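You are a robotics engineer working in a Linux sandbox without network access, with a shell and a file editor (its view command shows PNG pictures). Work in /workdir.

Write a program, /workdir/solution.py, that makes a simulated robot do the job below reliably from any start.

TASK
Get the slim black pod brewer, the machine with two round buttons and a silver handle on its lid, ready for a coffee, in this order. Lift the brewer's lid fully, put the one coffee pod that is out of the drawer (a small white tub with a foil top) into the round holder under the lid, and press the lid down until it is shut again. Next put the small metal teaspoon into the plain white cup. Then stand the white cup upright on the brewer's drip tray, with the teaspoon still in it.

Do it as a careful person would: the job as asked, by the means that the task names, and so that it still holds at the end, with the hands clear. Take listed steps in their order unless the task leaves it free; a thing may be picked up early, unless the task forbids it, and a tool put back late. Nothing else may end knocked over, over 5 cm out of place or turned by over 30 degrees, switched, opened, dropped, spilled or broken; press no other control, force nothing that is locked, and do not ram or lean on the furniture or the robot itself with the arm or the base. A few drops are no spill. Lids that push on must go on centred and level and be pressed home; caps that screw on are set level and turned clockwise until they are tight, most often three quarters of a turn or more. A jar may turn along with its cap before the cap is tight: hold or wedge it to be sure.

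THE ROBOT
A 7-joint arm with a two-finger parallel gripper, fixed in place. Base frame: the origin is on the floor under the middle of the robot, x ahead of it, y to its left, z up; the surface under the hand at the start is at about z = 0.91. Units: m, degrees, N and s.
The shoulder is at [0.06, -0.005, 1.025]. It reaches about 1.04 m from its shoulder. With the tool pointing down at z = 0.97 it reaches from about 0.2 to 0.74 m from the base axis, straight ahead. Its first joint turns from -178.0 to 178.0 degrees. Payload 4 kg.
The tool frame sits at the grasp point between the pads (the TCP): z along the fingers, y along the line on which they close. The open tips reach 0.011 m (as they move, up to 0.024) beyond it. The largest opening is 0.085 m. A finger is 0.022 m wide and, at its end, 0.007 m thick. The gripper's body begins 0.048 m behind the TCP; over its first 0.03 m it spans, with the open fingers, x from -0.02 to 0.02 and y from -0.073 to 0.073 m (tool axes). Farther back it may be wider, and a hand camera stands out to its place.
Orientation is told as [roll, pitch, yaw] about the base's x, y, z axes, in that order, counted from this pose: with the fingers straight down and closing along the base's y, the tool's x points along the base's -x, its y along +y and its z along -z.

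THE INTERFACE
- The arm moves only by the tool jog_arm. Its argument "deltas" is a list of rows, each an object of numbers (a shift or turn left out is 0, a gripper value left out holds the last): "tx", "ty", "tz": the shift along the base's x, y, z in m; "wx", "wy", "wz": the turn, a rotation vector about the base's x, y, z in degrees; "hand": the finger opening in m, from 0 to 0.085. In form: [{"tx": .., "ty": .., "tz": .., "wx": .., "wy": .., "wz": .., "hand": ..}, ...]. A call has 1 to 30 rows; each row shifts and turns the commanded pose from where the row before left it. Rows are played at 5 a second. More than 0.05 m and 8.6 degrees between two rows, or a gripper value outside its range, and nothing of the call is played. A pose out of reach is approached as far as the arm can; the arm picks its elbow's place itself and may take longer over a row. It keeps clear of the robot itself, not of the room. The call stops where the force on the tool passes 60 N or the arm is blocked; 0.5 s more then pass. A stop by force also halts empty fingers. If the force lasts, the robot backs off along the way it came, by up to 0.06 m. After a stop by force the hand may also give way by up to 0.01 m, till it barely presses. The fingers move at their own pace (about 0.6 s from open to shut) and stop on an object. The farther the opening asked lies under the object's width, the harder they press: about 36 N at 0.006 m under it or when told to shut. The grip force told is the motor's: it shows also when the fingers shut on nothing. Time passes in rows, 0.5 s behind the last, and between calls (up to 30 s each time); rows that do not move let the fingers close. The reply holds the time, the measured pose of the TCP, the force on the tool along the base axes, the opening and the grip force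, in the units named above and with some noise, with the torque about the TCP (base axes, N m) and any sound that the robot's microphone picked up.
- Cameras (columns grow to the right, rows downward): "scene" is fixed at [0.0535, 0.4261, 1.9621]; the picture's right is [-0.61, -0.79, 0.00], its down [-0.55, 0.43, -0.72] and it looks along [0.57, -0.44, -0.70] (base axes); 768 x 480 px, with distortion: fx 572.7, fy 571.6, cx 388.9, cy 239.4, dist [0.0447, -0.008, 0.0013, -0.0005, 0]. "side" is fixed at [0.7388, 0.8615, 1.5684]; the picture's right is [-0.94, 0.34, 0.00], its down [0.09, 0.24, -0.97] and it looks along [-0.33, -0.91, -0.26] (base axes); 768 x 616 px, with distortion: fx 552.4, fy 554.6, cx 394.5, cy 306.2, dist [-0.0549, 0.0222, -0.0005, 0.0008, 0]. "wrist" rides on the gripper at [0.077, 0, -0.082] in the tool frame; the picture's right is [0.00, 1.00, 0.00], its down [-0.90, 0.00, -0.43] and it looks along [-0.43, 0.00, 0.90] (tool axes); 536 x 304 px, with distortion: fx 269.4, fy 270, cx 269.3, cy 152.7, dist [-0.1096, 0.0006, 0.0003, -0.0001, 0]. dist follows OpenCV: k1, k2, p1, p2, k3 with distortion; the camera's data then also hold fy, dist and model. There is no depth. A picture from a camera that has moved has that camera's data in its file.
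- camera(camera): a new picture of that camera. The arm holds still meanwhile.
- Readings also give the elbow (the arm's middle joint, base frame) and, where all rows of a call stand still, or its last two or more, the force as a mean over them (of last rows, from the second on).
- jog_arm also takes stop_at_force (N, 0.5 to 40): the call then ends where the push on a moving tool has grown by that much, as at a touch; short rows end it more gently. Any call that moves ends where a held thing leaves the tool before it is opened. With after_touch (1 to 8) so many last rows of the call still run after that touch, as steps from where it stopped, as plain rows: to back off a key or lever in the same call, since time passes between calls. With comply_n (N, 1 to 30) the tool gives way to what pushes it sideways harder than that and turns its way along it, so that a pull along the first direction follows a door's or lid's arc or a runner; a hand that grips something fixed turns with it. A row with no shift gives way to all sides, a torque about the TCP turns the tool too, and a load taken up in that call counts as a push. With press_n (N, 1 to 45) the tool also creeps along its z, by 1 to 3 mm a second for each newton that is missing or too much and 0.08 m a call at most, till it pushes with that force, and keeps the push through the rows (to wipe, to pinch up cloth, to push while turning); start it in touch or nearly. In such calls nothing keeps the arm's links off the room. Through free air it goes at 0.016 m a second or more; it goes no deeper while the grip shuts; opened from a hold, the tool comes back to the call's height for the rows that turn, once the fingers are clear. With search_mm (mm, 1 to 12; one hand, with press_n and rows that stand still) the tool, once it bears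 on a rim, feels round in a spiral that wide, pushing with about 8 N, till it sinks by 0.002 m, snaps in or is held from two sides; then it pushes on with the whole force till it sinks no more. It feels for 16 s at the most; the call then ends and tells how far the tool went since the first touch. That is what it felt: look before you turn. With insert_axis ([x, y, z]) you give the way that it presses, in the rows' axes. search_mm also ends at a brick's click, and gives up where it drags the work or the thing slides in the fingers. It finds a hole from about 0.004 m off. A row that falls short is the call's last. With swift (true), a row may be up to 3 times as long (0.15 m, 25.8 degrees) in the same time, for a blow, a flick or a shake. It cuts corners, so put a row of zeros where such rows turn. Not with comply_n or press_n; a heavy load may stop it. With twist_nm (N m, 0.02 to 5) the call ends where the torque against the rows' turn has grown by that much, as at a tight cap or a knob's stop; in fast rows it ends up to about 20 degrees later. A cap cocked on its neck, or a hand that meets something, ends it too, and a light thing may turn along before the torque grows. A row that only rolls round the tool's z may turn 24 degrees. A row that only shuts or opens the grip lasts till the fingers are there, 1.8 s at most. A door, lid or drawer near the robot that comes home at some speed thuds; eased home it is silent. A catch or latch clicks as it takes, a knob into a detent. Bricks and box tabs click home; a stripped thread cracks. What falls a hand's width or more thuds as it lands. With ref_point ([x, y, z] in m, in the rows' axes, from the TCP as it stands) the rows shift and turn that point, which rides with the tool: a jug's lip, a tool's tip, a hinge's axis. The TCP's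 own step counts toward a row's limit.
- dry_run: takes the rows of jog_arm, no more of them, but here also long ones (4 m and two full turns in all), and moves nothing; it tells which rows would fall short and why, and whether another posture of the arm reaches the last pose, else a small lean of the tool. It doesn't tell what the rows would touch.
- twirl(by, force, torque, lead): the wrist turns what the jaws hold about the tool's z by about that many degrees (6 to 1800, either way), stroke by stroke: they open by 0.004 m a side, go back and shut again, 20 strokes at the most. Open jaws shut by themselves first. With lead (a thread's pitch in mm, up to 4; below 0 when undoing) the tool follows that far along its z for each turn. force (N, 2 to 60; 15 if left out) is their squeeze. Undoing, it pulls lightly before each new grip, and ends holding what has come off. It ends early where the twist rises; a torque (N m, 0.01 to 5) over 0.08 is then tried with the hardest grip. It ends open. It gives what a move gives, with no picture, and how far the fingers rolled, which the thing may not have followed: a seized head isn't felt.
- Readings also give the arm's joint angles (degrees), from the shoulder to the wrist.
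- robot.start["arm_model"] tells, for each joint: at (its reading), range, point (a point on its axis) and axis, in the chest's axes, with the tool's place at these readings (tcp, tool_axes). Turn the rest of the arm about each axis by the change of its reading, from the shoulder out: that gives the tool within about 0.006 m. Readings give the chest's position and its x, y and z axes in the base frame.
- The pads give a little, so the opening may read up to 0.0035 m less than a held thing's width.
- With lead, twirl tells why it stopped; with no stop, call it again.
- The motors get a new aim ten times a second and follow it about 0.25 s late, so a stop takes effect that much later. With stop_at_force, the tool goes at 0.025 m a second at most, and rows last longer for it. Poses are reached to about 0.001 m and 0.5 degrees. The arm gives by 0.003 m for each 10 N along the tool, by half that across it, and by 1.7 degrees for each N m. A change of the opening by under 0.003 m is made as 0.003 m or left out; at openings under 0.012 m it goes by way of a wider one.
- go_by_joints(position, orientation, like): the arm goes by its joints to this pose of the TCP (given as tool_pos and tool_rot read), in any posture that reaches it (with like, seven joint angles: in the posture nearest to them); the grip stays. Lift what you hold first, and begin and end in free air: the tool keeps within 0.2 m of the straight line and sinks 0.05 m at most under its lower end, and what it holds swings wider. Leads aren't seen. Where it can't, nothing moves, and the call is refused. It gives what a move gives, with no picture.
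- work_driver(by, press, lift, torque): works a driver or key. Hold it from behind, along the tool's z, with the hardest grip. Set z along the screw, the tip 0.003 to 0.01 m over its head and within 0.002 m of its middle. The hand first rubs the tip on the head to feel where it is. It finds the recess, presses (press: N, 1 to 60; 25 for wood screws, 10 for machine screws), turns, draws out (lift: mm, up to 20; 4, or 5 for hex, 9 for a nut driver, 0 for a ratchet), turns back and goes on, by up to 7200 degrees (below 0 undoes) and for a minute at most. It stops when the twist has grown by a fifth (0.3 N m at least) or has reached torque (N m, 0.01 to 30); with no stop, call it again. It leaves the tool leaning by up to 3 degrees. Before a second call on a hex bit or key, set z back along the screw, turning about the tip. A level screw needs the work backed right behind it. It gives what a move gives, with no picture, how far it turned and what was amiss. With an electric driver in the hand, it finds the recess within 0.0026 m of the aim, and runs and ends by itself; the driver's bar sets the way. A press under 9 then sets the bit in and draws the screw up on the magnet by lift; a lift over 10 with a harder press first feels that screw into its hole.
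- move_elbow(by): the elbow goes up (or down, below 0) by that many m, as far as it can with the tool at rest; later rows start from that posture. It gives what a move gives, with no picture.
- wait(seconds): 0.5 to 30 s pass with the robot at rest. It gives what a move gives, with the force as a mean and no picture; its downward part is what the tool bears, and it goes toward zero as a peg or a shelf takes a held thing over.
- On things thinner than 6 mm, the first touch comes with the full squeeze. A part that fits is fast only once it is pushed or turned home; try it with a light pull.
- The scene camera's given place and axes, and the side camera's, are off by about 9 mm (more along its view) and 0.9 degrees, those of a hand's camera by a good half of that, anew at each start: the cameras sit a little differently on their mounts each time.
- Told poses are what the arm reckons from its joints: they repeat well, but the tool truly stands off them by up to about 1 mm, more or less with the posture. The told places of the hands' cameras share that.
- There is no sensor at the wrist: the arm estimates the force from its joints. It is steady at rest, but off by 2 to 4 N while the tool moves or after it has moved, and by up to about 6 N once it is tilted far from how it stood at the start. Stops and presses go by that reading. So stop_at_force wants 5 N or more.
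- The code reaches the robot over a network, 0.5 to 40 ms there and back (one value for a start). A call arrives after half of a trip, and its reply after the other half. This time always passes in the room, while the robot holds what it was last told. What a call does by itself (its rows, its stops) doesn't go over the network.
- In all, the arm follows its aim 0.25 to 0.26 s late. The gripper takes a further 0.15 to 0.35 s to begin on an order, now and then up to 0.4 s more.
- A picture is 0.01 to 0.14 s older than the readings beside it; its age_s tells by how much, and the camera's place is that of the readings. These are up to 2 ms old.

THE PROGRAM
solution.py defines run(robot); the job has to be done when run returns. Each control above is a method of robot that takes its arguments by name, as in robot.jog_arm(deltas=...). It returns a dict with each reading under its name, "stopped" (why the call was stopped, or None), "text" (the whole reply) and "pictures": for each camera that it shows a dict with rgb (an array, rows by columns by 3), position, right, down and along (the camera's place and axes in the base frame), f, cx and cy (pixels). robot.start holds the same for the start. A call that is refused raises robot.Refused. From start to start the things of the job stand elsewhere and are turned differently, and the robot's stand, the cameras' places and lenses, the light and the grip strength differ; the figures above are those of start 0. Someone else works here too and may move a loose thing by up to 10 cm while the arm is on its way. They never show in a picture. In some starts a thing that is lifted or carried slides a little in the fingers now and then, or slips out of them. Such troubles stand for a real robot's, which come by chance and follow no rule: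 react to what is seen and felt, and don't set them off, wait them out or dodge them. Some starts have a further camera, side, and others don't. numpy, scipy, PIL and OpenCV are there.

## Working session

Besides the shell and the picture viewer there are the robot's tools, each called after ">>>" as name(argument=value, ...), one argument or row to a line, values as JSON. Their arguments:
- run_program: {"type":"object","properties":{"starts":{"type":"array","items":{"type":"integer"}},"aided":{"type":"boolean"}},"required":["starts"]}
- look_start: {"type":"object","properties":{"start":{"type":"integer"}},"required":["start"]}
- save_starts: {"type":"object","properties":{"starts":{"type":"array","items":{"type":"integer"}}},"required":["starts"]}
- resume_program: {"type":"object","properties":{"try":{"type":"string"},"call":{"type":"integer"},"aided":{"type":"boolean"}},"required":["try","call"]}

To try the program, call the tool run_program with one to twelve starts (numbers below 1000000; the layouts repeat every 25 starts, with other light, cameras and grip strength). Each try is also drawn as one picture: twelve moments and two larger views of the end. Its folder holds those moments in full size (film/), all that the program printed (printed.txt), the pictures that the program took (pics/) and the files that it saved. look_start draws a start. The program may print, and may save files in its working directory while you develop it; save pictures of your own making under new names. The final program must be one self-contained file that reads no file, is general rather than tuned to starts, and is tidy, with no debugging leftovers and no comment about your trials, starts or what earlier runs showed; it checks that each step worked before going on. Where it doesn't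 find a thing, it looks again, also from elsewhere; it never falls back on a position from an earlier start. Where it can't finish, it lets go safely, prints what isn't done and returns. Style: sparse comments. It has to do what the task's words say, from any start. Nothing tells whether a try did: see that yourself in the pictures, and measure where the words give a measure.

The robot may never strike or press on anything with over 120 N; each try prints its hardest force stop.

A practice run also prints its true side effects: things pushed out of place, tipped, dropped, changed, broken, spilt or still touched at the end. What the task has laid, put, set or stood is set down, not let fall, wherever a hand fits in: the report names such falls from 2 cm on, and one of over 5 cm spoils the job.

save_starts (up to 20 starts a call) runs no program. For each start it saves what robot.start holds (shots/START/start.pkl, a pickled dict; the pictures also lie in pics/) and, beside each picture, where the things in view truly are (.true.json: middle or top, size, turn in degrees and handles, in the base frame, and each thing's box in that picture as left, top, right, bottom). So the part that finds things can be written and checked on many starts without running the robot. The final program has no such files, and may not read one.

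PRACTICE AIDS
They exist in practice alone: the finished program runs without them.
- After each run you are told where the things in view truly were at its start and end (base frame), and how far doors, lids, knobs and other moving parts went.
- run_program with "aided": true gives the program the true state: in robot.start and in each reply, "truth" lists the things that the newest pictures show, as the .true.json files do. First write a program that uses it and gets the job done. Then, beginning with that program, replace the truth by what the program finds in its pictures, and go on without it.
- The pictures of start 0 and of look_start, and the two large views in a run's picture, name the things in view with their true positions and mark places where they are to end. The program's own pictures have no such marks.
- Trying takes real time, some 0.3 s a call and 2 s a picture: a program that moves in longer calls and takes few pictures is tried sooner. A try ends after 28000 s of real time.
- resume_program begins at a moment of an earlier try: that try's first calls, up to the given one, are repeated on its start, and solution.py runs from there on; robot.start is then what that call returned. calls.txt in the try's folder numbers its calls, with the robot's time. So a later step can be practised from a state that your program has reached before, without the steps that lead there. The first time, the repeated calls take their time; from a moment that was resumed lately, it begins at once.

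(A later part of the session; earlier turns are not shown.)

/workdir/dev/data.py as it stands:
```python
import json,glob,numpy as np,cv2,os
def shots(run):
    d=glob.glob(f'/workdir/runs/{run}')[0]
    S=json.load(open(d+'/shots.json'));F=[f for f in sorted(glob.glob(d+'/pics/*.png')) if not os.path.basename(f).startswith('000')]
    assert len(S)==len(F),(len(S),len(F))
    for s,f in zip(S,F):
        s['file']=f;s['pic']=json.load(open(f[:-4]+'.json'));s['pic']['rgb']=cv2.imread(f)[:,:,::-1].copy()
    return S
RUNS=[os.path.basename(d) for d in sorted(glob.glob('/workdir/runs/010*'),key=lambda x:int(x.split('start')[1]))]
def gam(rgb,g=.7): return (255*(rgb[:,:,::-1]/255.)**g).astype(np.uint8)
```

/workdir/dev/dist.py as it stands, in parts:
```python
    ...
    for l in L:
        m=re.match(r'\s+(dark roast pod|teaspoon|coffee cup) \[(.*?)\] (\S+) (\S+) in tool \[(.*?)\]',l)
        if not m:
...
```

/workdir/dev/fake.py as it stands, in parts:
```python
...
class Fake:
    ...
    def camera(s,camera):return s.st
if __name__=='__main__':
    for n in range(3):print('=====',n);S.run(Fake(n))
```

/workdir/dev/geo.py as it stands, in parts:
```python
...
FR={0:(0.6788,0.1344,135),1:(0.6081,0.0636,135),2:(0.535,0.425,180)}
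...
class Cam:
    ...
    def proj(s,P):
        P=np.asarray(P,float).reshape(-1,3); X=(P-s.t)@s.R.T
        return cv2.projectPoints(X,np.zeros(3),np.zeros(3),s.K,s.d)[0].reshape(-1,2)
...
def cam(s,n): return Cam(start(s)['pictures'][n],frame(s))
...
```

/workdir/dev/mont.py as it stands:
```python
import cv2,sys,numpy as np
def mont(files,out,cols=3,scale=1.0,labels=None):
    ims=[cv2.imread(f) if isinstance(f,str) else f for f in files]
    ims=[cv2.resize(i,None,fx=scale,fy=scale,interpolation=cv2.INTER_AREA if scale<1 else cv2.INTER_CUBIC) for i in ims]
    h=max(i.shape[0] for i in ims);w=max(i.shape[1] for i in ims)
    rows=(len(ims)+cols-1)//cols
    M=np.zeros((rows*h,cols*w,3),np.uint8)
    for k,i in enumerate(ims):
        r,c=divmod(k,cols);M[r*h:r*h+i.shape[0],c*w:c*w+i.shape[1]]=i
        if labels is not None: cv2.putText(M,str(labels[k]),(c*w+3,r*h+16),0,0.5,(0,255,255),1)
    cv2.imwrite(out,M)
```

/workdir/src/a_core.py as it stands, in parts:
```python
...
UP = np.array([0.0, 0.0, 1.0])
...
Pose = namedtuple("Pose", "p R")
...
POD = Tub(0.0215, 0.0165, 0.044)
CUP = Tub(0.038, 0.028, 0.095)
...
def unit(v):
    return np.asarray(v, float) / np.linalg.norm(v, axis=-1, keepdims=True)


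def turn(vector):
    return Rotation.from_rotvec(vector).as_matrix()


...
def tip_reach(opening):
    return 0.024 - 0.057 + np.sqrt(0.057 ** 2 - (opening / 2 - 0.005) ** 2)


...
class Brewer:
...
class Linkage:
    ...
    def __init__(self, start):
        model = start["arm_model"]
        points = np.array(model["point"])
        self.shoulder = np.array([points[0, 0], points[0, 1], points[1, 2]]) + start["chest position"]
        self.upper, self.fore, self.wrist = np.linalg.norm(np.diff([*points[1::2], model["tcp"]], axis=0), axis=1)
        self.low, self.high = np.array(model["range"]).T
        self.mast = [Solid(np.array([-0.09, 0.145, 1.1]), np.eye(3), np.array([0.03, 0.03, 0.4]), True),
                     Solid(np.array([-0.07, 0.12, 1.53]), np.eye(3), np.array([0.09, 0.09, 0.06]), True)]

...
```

View /workdir/v/a.png

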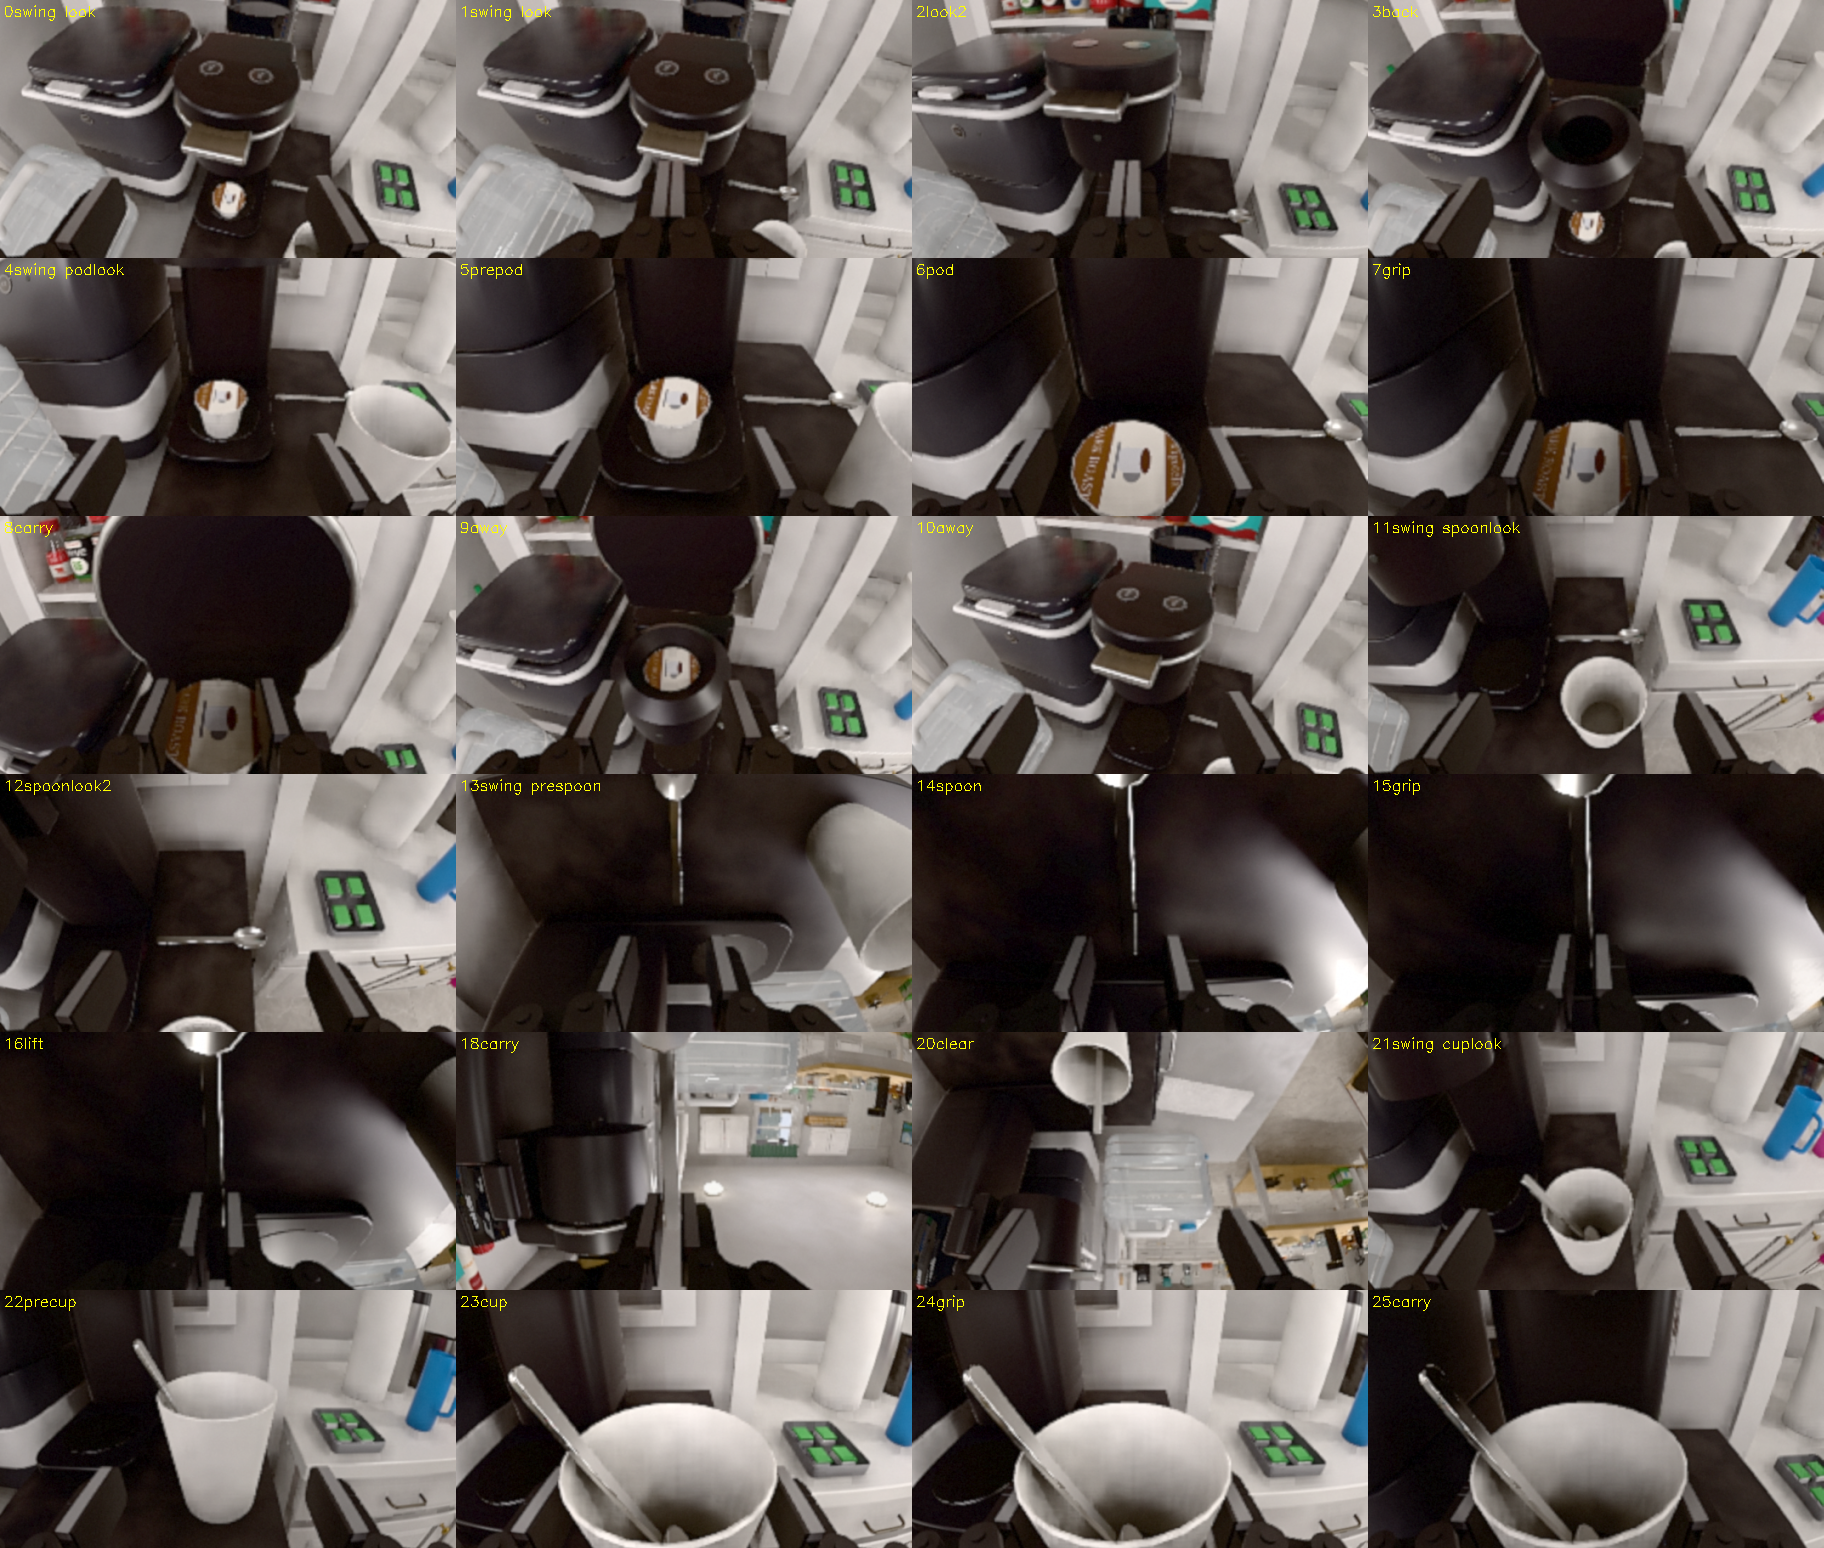

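```bash
cd /workdir/dev; python3 -c "
from geo import *
from mont import mont
ims=[]
for s in range(40):
    c=cam(s,'scene');p=c.proj([[.07,0.03,1.17]])[0].astype(int);d=np.linalg.norm(c.t-[.07,0,1.2]);k=int(c.K[0,0]/d*.2)
    im=cv2.copyMakeBorder(c.rgb[:,:,::-1].copy(),300,300,300,300,0)[p[1]+300-k:p[1]+300+k,p[0]+300-k:p[0]+300+k]
    ims.append(cv2.resize((255*(im/255.)**.7).astype(np.uint8),(228,228),interpolation=cv2.INTER_CUBIC));print(s,c.t.round(2),round(c.K[0,0]/d),end='; ')
mont(ims,'../v/a.png',8,1,range(40))
"
```

```text
0 [0.65 0.24 1.96] 581; 1 [0.59 0.14 2.01] 651; 2 [ 0.75 -0.04  1.91] 607; 3 [0.81 0.11 1.79] 552; 4 [ 0.69 -0.15  1.85] 602; 5 [ 0.58 -0.17  2.  ] 660; 6 [0.83 0.11 2.27] 483; 7 [ 0.72 -0.01  1.87] 597; 8 [ 0.78 -0.1   1.86] 589; 9 [ 0.65 -0.34  1.73] 575; 10 [ 0.72 -0.08  1.85] 595; 11 [0.66 0.1  2.02] 627; 12 [ 0.63 -0.08  1.94] 659; 13 [0.68 0.02 1.92] 626; 14 [ 0.58 -0.16  2.  ] 659; 15 [ 0.5  -0.46  1.73] 593; 16 [ 0.57 -0.25  1.9 ] 659; 17 [ 0.5  -0.4   1.89] 642; 18 [0.64 0.31 1.96] 559; 19 [1.05 0.11 2.04] 489; 20 [0.71 0.06 1.98] 615; 21 [ 0.74 -1.1   2.13] 398; 22 [ 1.06 -0.38  1.92] 494; 23 [ 0.6  -0.28  1.92] 661; 24 [ 0.8  -0.4   2.19] 492; 25 [0.7  0.03 1.91] 612; 26 [0.6  0.12 2.  ] 652; 27 [0.81 0.   1.86] 577; 28 [ 0.84 -0.11  2.22] 493; 29 [1.05 0.19 2.04] 486; 30 [ 0.84 -0.41  2.14] 493; 31 [ 0.78 -0.01  1.81] 570; 32 [ 0.58 -0.09  1.97] 682; 33 [ 0.79 -0.07  1.86] 585; 34 [0.68 0.06 1.93] 623; 35 [0.81 0.23 1.77] 523; 36 [ 0.75 -0.27  1.77] 575; 37 [0.61 0.03 1.99] 665; 38 [0.81 0.19 1.77] 529; 39 [0.77 0.05 1.92] 584; 
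```

View /workdir/v/a.png

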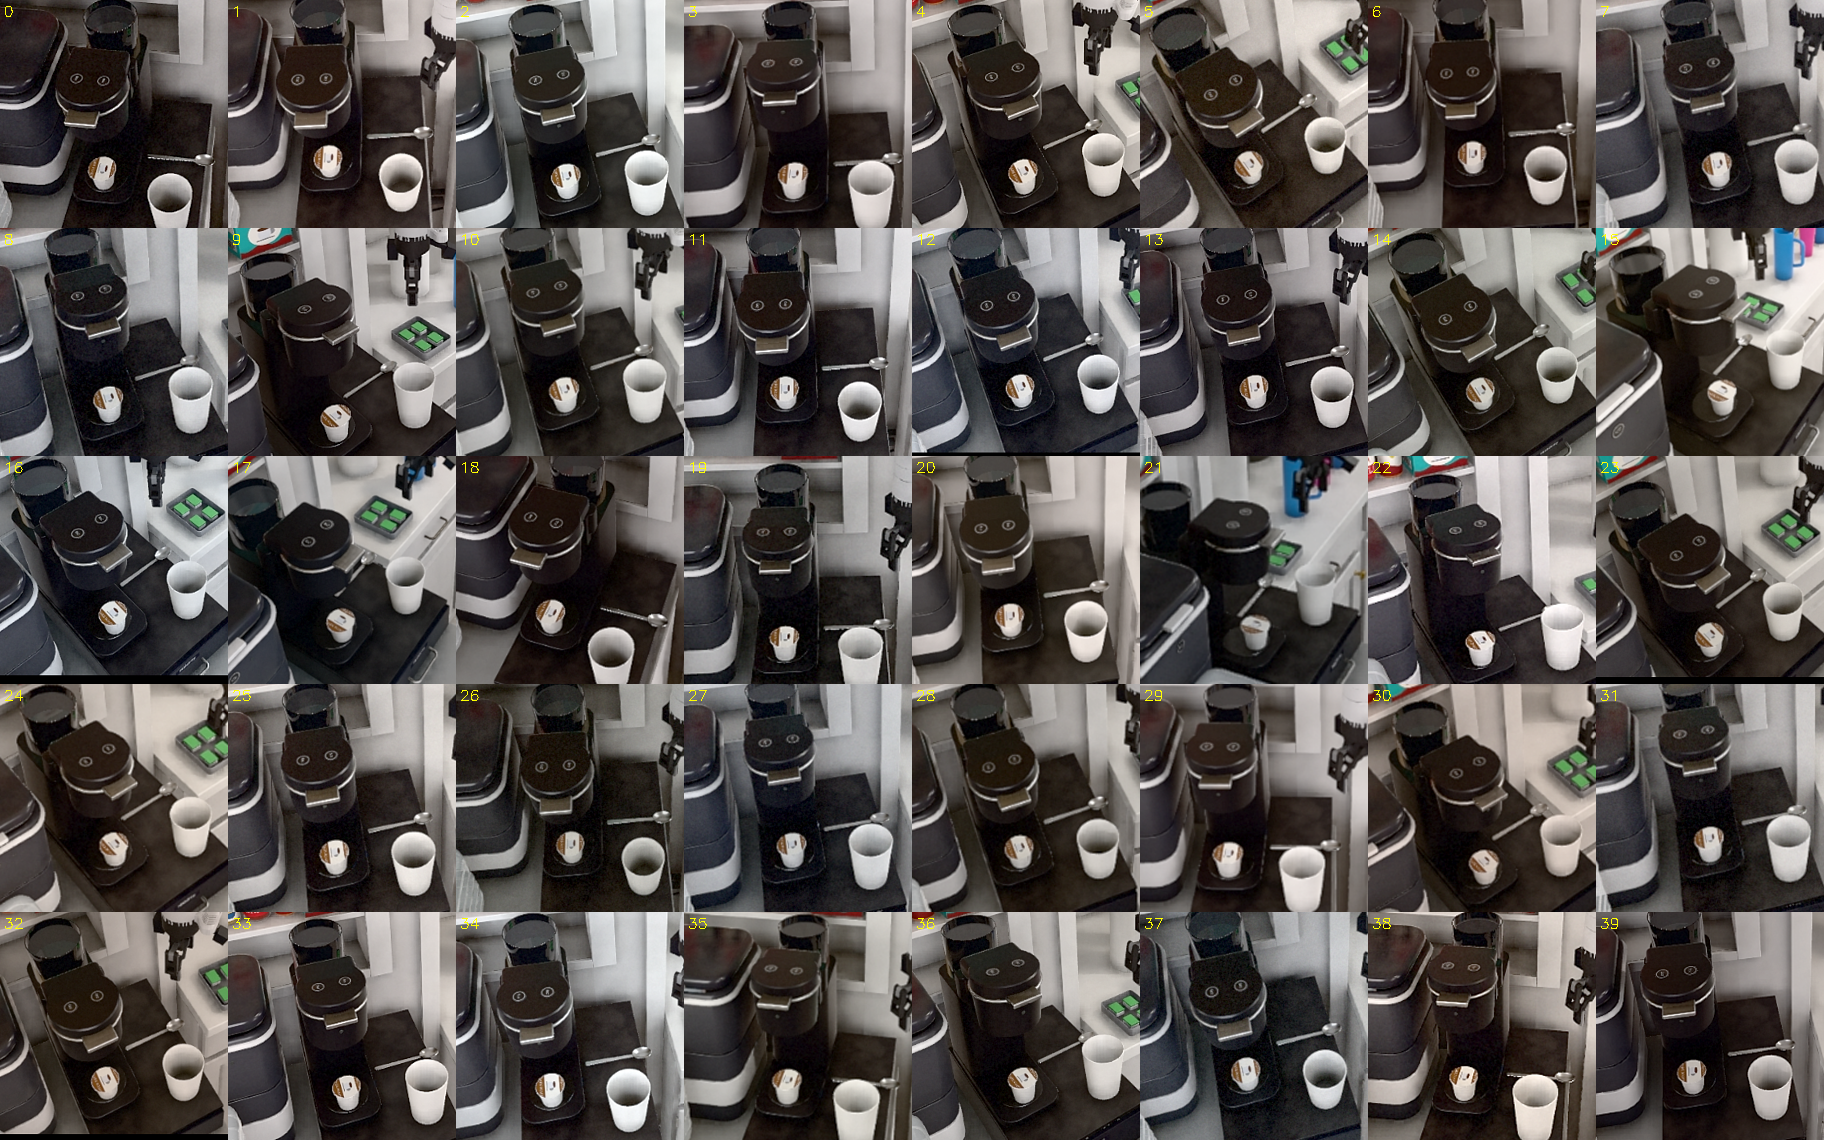

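```bash
cd /workdir/dev; python3 -c "
from data import *
from mont import mont
ims=[]
for r in RUNS[:6]:
    S=shots(r)
    ims+=[gam(S[i]['pic']['rgb'],.6)[170:,c:c+180] for i,c in ((2,180),(4,50),(4,310),(7,180))]
mont(ims,'../v/a.png',4,2.2)
"
```

```text
(no output)
```

View /workdir/v/a.png

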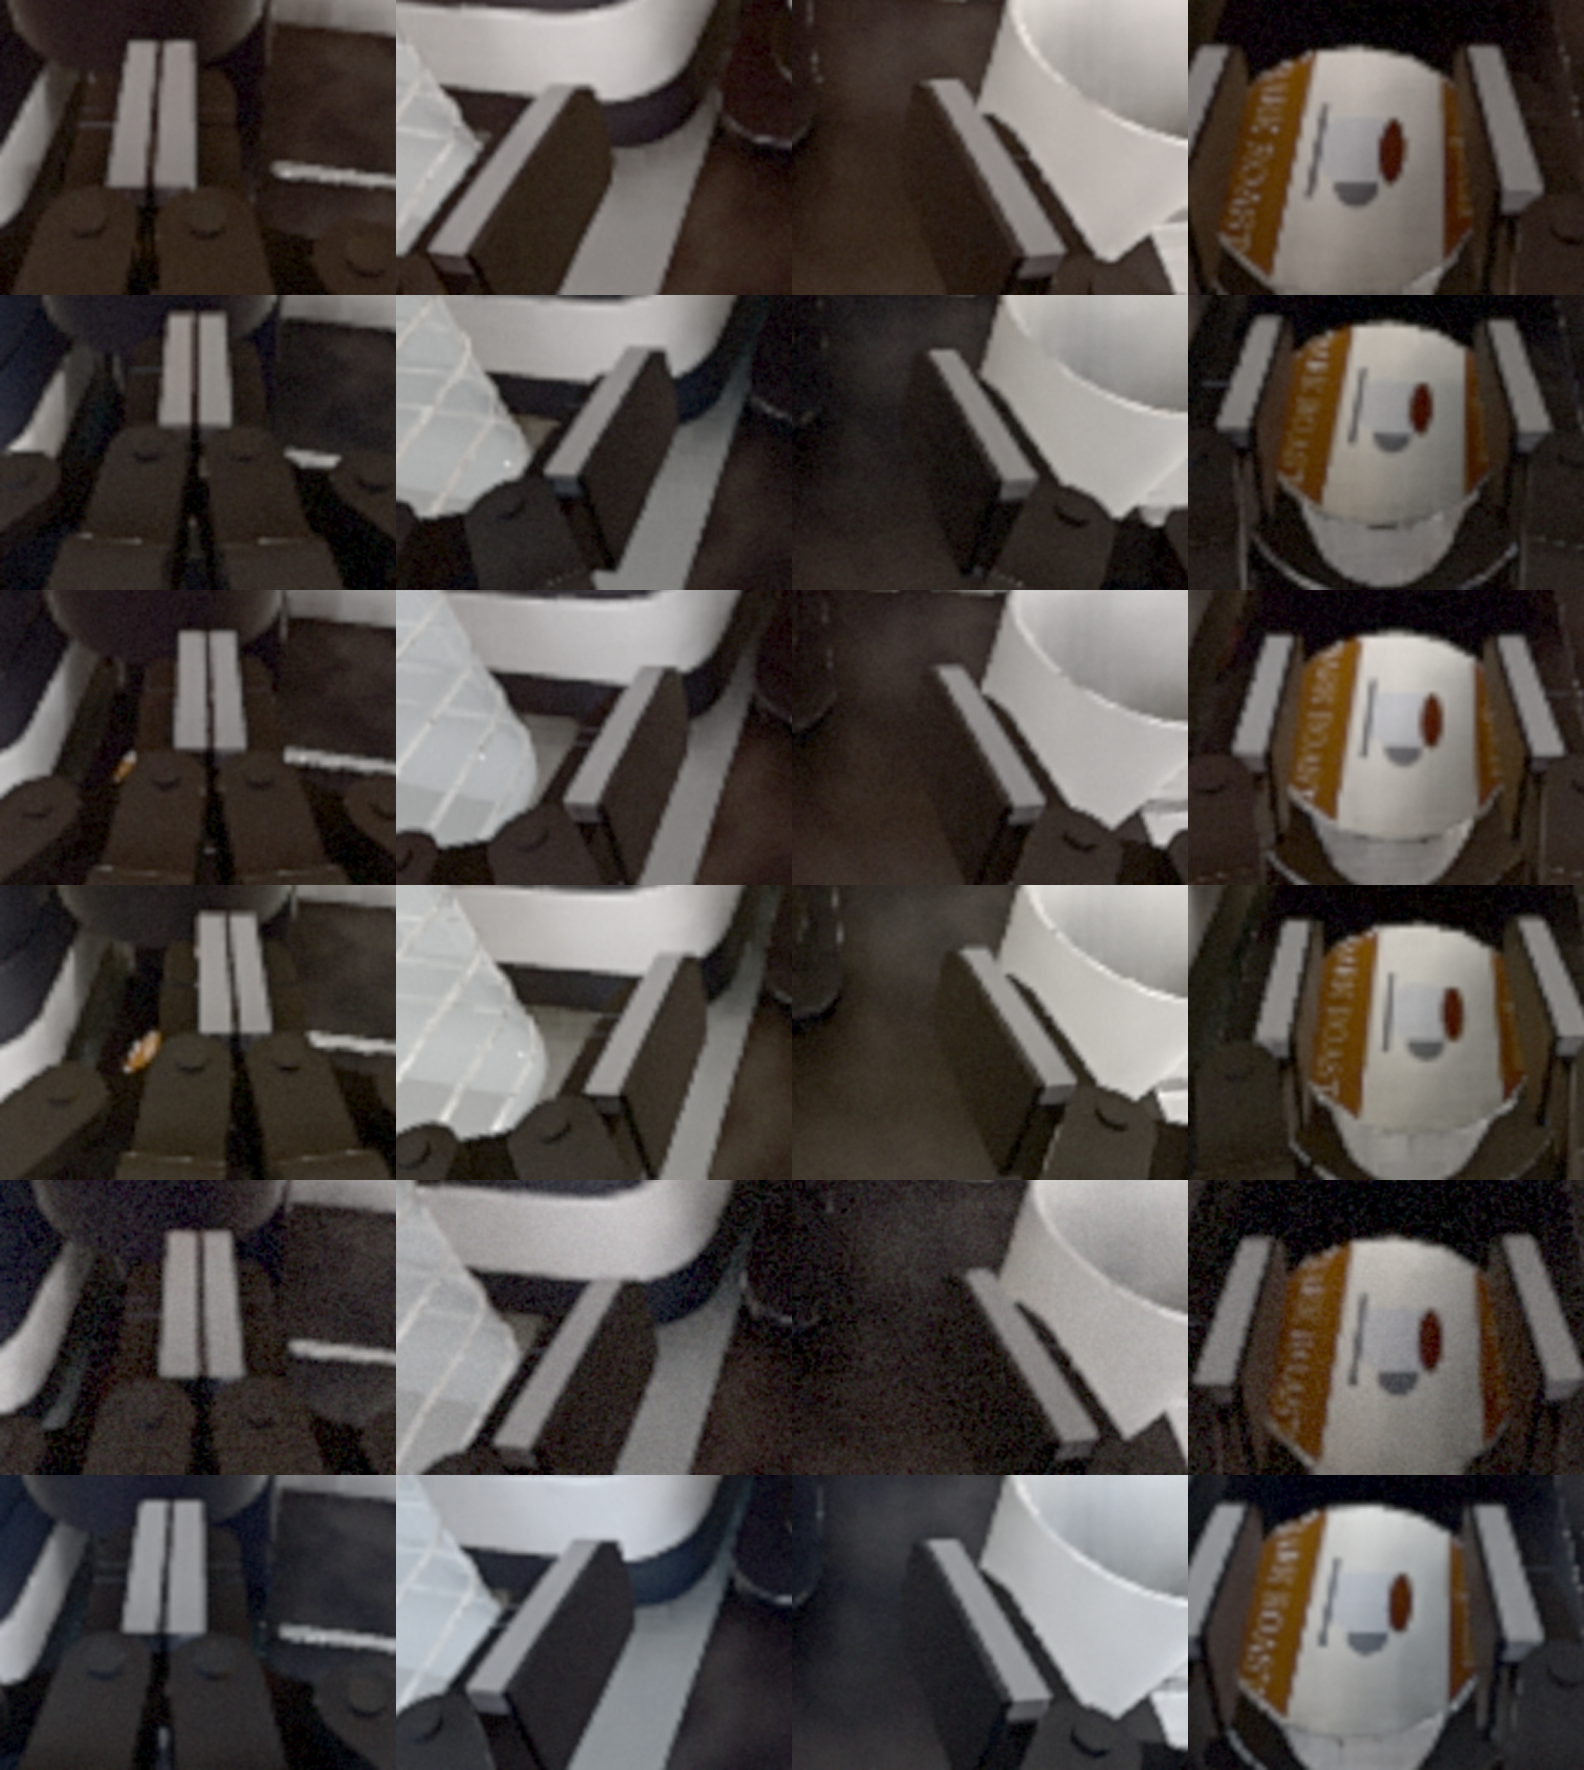

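```bash
cd /workdir/src; cat > b_vision.py <<'E'
class View:
    """One picture, with the geometry of its camera."""

    def __init__(self, picture):
        self.axes = np.array([picture["right"], picture["down"], picture["along"]], float)
        self.place = np.array(picture["position"], float)
        self.focal = np.array([picture["f"], picture.get("fy", picture["f"])])
        self.centre = np.array([picture["cx"], picture["cy"]])
        self.dist = picture.get("dist", [0.0] * 5)
        grey = np.asarray(picture["rgb"]).max(2).astype(np.float32)
        self.grey = grey / max(np.percentile(grey, 97), 60)
        self.hidden = np.zeros(grey.shape, np.uint8)
        self.blurred = {}

    def remounted(self, error):
        """The same picture, its camera shifted and rolled on its mount."""
        view = copy(self)
        view.place = self.place + error[:3] @ self.axes
        view.axes = turn(-error[3:]) @ self.axes
        return view

    def pixels(self, points):
        p = (points - self.place) @ self.axes.T
        depth = np.maximum(p[..., 2], 1e-3)
        x, y = np.clip(p[..., 0] / depth, -1.4, 1.4), np.clip(p[..., 1] / depth, -1.4, 1.4)
        k1, k2, p1, p2, k3 = self.dist
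        r = np.minimum(x * x + y * y, 2.0)
        gain = 1 + r * (k1 + r * (k2 + r * k3)) + 2 * p1 * y + 2 * p2 * x
        pixels = np.stack([x * gain + p2 * r, y * gain + p1 * r], -1) * self.focal + self.centre
        return np.where(p[..., 2:] > 0.01, pixels, -99.0)

    def read(self, pixels, blur=0.7):
        """Brightness at these pixels; NaN where they are hidden or outside the picture."""
        if blur not in self.blurred:
            self.blurred[blur] = np.where(self.hidden, np.nan, cv2.GaussianBlur(self.grey, (0, 0), blur))
        return ndimage.map_coordinates(self.blurred[blur], [pixels[..., 1], pixels[..., 0]], order=1, cval=np.nan)

    def edges(self, points, outside, width):
        """From -1 to 1, how much brighter the picture is within these edge points than toward the outside."""
        at = self.pixels(points)
        step = self.pixels(outside) - at
        step *= width / (np.linalg.norm(step, axis=-1, keepdims=True) + 1e-9)
        drop = self.read(at - step, 0.6 * width) - self.read(at + step, 0.6 * width)
        return drop / (abs(drop) + 0.2)

    def without(self, *shapes):
        """The same picture with the outlines of these sets of points blanked out."""
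        view = copy(self)
        view.hidden, view.blurred = self.hidden.copy(), {}
        for points in shapes:
            points = points[(points - self.place) @ self.axes[2] > 0.01]
            if len(points) > 2:
                cv2.fillConvexPoly(view.hidden, cv2.convexHull(self.pixels(points).round().astype(np.int32)), 1)
        return view


def average(values):
    """The mean along the last axis, in which unseen values only count against it once they are many."""
    return np.nansum(values, -1) / np.maximum(np.isfinite(values).sum(-1), 0.6 * values.shape[-1])


def climb(score, guess, spread, widths=(4, 2, 1.2)):
    """Maximises score(trials, edge width) from coarse to fine; gives the best trial and its score."""
    random = np.random.default_rng(0)
    best, shape = np.array(guess, float), np.diag(np.square(spread))
    for width in widths:
        for _ in range(6):
            trials = random.multivariate_normal(best, shape, 60 * len(best))
            top = trials[np.argsort(-score(trials, width))[:7 * len(best)]]
            best, shape = top.mean(0), (top - best).T @ (top - best) / len(top)
        shape = 2 * shape + np.diag(np.square(spread)) * (0.03 * width) ** 2
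    return best, score(best[None], widths[-1])[0]


def segment(a, b, outward, n):
    points = np.linspace(a, b, n + 2)[1:-1]
    return np.stack([points, points + 0.001 * np.array(outward)])


def arc(centre, radius, first=0, last=360, n=16, outward=None):
    angles = np.radians(np.linspace(first, last, n, endpoint=False) + (last - first) / n / 2)
    radial = np.column_stack([np.cos(angles), np.sin(angles), 0 * angles])
    points = np.array(centre) + radius * radial
    return np.stack([points, points + 0.001 * (radial if outward is None else np.array(outward))])


def pad_edges(opening, PAD):
    """The outlines of the grey finger plates that face the hand camera, in tool axes."""
    edges = []
    tip = tip_reach(opening) + PAD[4] + PAD[5] * opening
    for side in (-1, 1):
        inner, outer, x = side * (opening / 2 + PAD[0]), side * (opening / 2 + PAD[1]), PAD[2]
        back = tip - PAD[3]
        edges += [segment((x, inner, back), (x, inner, tip), (0, -side, 0), 8 if opening > 0.01 else 0),
                  segment((x, outer, back), (x, outer, tip), (0, side, 0), 8),
                  segment((x, inner, tip), (x, outer, tip), (0, 0, 1), 4),
                  segment((x, inner, back), (x, outer, back), (0, 0, -1), 4)]
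    return np.concatenate(edges, 1)
E
cd ../dev; cat > lib.py <<'E'
from copy import copy
exec(open('/workdir/src/a_core.py').read()+open('/workdir/src/b_vision.py').read())
from data import *
np.set_printoptions(suppress=True,precision=4,linewidth=170)
def draw(view,pts,col=(0,255,0),im=None,sc=3,rgb=None):
    if im is None: im=cv2.resize(gam(rgb) if rgb is not None else cv2.cvtColor((255*np.clip(view.grey,0,1)**.7).astype(np.uint8),cv2.COLOR_GRAY2BGR),None,fx=sc,fy=sc,interpolation=cv2.INTER_CUBIC)
    for p in view.pixels(np.reshape(pts,(-1,3))): cv2.circle(im,tuple(((p+.5)*sc-.5).round().astype(int)),1,col,-1)
    return im
E
python3 -c "
from lib import *
for r in RUNS:
    S=shots(r);s=S[7];R=np.array(s['R']);v=View(s['pic'])
    print(r,(v.place-s['p'])@R,(v.axes@R)[2],v.focal,v.centre,v.dist[0],v.grey.shape,[round(S[i]['w'],4) for i in (0,1,2,5,7)])
"
```

```text
010_start6 [ 0.0768  0.0003 -0.0818] [-0.431  -0.0006  0.9023] [269.4 270. ] [269.3 152.7] -0.1096 (304, 536) [0.085, 0.0, 0.0, 0.0703, 0.0416]
010_start8 [ 0.0765  0.0003 -0.0816] [-0.4302  0.001   0.9028] [269.4 270. ] [269.3 152.7] -0.1096 (304, 536) [0.085, 0.0, 0.0, 0.0699, 0.0414]
010_start9 [ 0.0765  0.0004 -0.0815] [-0.4308 -0.0013  0.9024] [269.4 270. ] [269.3 152.7] -0.1096 (304, 536) [0.085, 0.0, 0.0, 0.07, 0.0416]
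010_start10 [ 0.0765  0.0005 -0.0817] [-0.4294  0.002   0.9031] [269.4 270. ] [269.3 152.7] -0.1096 (304, 536) [0.085, 0.0, 0.0, 0.0701, 0.0416]
010_start11 [ 0.0766 -0.0003 -0.0816] [-0.4309  0.0012  0.9024] [269.4 270. ] [269.3 152.7] -0.1096 (304, 536) [0.085, 0.0, 0.0, 0.0703, 0.0417]
010_start12 [ 0.0765 -0.0002 -0.0818] [-0.429   0.0015  0.9032] [269.4 270. ] [269.3 152.7] -0.1096 (304, 536) [0.085, 0.0, 0.0, 0.07, 0.0416]
010_start13 [ 0.0766 -0.0005 -0.0812] [-0.4295  0.0008  0.903 ] [269.4 270. ] [269.3 152.7] -0.1096 (304, 536) [0.085, 0.0, 0.0, 0.0704, 0.0416]
010_start14 [ 0.0771 -0.0005 -0.0816] [-0.4324 -0.0004  0.9017] [269.4 270. ] [269.3 152.7] -0.1096 (304, 536) [0.085, 0.0, 0.0, 0.0704, 0.0416]
010_start15 [ 0.0764 -0.0002 -0.0814] [-0.4306  0.0001  0.9025] [269.4 270. ] [269.3 152.7] -0.1096 (304, 536) [0.085, 0.0, 0.0, 0.0704, 0.0416]
010_start16 [ 0.077  -0.0005 -0.0812] [-0.4313  0.0017  0.9023] [269.4 270. ] [269.3 152.7] -0.1096 (304, 536) [0.085, 0.0, 0.0, 0.0704, 0.0416]
010_start17 [ 0.0765 -0.0007 -0.0813] [-0.43   -0.0007  0.9028] [269.4 270. ] [269.3 152.7] -0.1096 (304, 536) [0.085, 0.0, 0.0, 0.0704, 0.0415]
010_start18 [ 0.0764 -0.0001 -0.0818] [-0.4307 -0.0006  0.9025] [269.4 270. ] [269.3 152.7] -0.1096 (304, 536) [0.085, 0.0, 0.0, 0.07, 0.07]
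```

```bash
cd /workdir/dev; cat > cal.py <<'E'
from lib import *
from mont import mont
from geo import FR
import pickle
MP=np.array([0.0766,0,-0.0816]);
def toolpose(v):
    a=np.radians(25.5);M=np.array([[0,1,0],[-np.cos(a),0,-np.sin(a)],[-np.sin(a),0,np.cos(a)]])
    R=v.axes.T@M;return Pose(v.place-R@MP,R)
def load(r):
    S=shots(r);n=int(r.split('start')[1]);f=FR[n%3];b=Brewer([f[0],f[1],1.005],f[2])
    for s in S:
        s['v']=View(s['pic'])
        if s['cam']=='wrist':s['tool']=toolpose(s['v'])
    return S,b
def padscore(shots_,PAD):
    E=[(s['v'],s['tool'].p+pad_edges(s['w'],PAD)@s['tool'].R.T) for s in shots_]
    def score(X,w):
        out=[]
        for v,e in E:
            c=(e-v.place)@v.axes.T
            c=np.einsum('bij,sbnj->sbni',turn(-X[:,3:]),c[:,None]-X[None,:,None,:3])
            P=v.place+c@v.axes
            out.append(v.edges(P[0],P[1],w))
        return average(np.concatenate(out,-1))
    return score
if __name__=='__main__':
    PAD=[.0008,.0068,.011,.0375,0,0];ims=[];res={}
    for r in RUNS:
        S,b=load(r);use=[S[i] for i in (0,1,2,4,5,7)]
        sc=padscore(use,PAD)
        x,q=climb(lambda X,w:sc(np.c_[X[:,:3],0*X[:,:2],X[:,3]],w),[0,0,0,0],[.004,.004,.006,.008],(6,3,1.2))
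        x=np.r_[x[:3],0,0,x[3]];print(r,x,q);res[r]=x
        if len(ims)<6:
          for s,c in((S[2],180),(S[4],50),(S[7],180)):
            ims.append(draw(s['v'].remounted(x),s['tool'].p+pad_edges(s['w'],PAD)[0]@s['tool'].R.T,rgb=s['pic']['rgb'])[170*3:,c*3:c*3+540])
    mont(ims,'../v/a.png',3);pickle.dump(res,open('mount.pkl','wb'))
E
time python3 cal.py
```

```text
010_start6 [ 0.0058  0.0008  0.0138  0.      0.     -0.0072] 0.28018486499786377
010_start8 [ 0.      0.0038 -0.0044  0.      0.     -0.0089] 0.3424217104911804
010_start9 [-0.0023 -0.0013 -0.0051  0.      0.     -0.0073] 0.3420422673225403
010_start10 [-0.0059  0.0009 -0.0037  0.      0.      0.0066] 0.36043083667755127
010_start11 [-0.0003 -0.0015  0.0097  0.      0.      0.0062] 0.2901443541049957
010_start12 [ 0.0045  0.0031  0.0076  0.      0.     -0.0088] 0.3337518572807312
010_start13 [ 0.0023  0.0036  0.0051  0.      0.     -0.0124] 0.3194202780723572
010_start14 [-0.0026  0.0012 -0.003   0.      0.      0.0031] 0.32668453454971313
010_start15 [-0.     -0.0043  0.003   0.      0.     -0.0128] 0.3138423264026642
010_start16 [-0.0023  0.0061 -0.0108  0.      0.      0.004 ] 0.38163331151008606
010_start17 [-0.0027 -0.0007 -0.0038  0.      0.      0.0079] 0.32312673330307007
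010_start18 [ 0.0037 -0.0065  0.0097  0.      0.      0.0065] 0.3234519958496094
real	0m12.115s
user	0m12.096s
sys	0m0.168s
```

View /workdir/v/a.png

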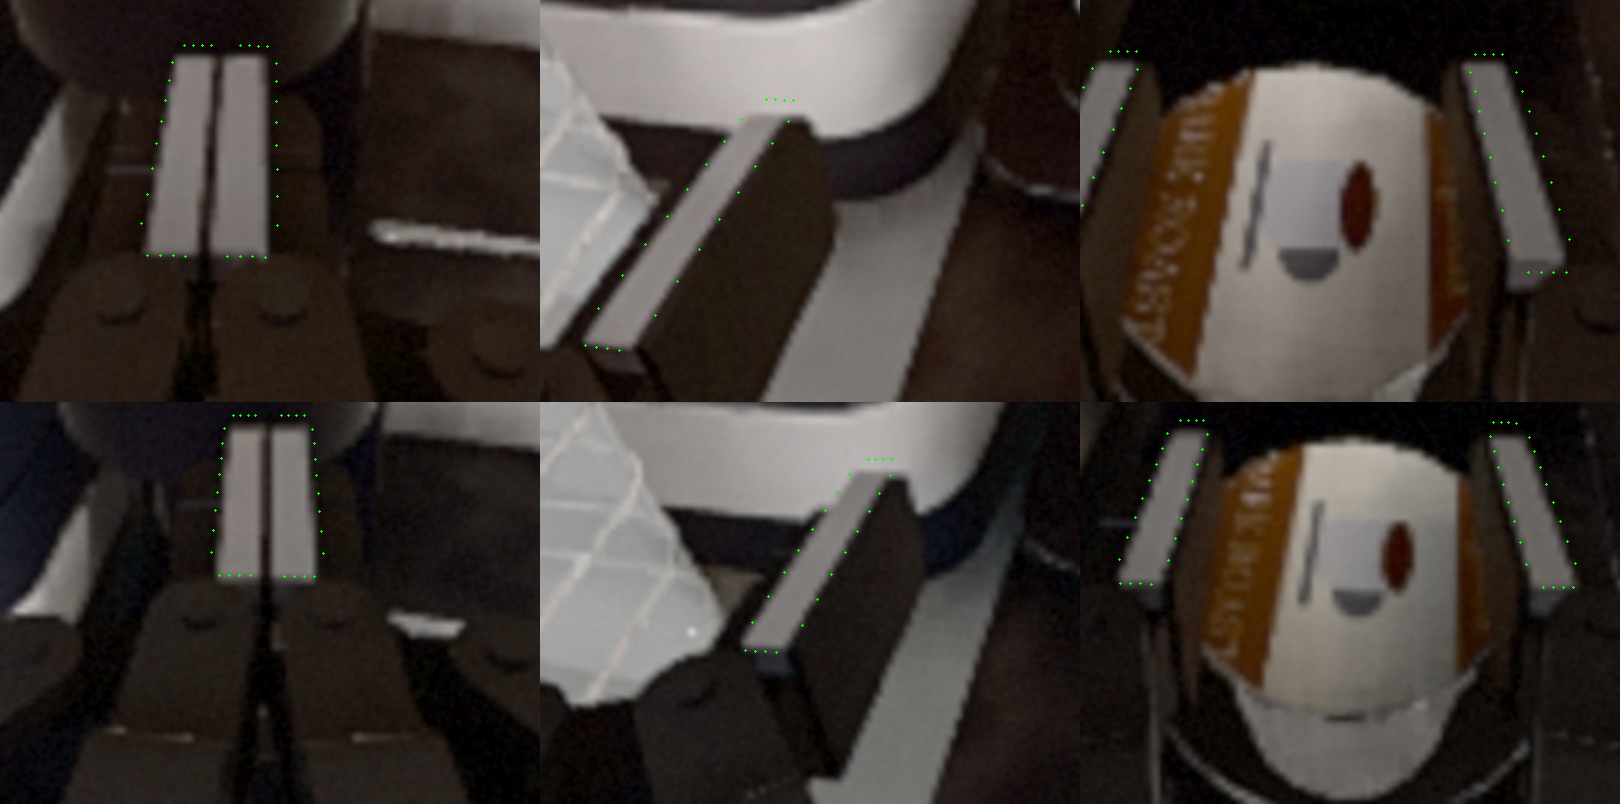

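```bash
cd /workdir/dev; cat > cal2.py <<'E'
from cal import *
def lid_edges(G):
    ru,rv,rz,rr,tf,tw,tz,tzl,br,bz,bzl,bu=G
    return np.concatenate([arc((ru,-rv,rz),rr,n=12),arc((ru,rv,rz),rr,n=12),
      segment((tf,-tw+.003,tzl),(tf,tw-.003,tzl),(.7,0,-.7),10),
      segment((.132,-tw,tz),(tf-.002,-tw,tz),(0,-1,0),5),segment((.132,tw,tz),(tf-.002,tw,tz),(0,1,0),5),
      arc((bu,0,bzl),br,28,65,8,(0,0,-1)),arc((bu,0,bz),br,28,65,8,(0,0,1)),arc((bu,0,bzl),br,-45,-28,3,(0,0,-1)),arc((bu,0,bz),br,-45,-28,3,(0,0,1))],1)
def tub_outline(tub,top,axis,eye):
    """top (B,3), axis (B,3)"""
    to=eye-top+axis*tub.height/2;above=(to*axis).sum(-1,keepdims=True)
    near=unit(to-above*axis);side=np.cross(axis,near);flip=np.where(above>0,1,-1)
    a=np.radians(np.linspace(-80,80,11))[:,None,None];h=np.linspace(.2,.8,4)[:,None,None]
    far=-flip*near*np.cos(a)+side*np.sin(a)
    pts=[top+tub.top*far,top-tub.height*axis-tub.bottom*far]
    out=[far,-far]
    for s in(-1,1):
        pts.append(top-h*tub.height*axis+s*side*(tub.top+h*(tub.bottom-tub.top)));out.append(s*side+0*h)
    p=np.concatenate(pts).swapaxes(0,1);return np.stack([p,p+.001*np.concatenate(out).swapaxes(0,1)])
if __name__=='__main__':
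    M=pickle.load(open('mount.pkl','rb'));G=[.07,.022,.282,.0095,.148,.0245,.262,.258,.06,.256,.251,.065];ims=[]
    for r in RUNS[:2]:
        S,b=load(r)
        s=S[1];ims.append(draw(s['v'].remounted(M[r]),b.at(lid_edges(G)[0]),rgb=s['pic']['rgb'],sc=3)[30*3:220*3,180*3:370*3])
        s=S[5];v=s['v'].remounted(M[r]);ims.append(draw(v,tub_outline(POD,np.array([s['truth']['dark roast pod']['centre']])+.022*UP,UP[None],v.place)[0],rgb=s['pic']['rgb'])[90*3:280*3,180*3:370*3])
        s=[x for x in S if x['tag']=='precup'][0];v=s['v'].remounted(M[r]);ims.append(draw(v,tub_outline(CUP,np.array([s['truth']['coffee cup']['centre']])+.0475*UP,UP[None],v.place)[0],rgb=s['pic']['rgb'])[80*3:290*3,170*3:360*3])
    mont(ims,'../v/a.png',3)
E
python3 cal2.py
```

```text
(no output)
```

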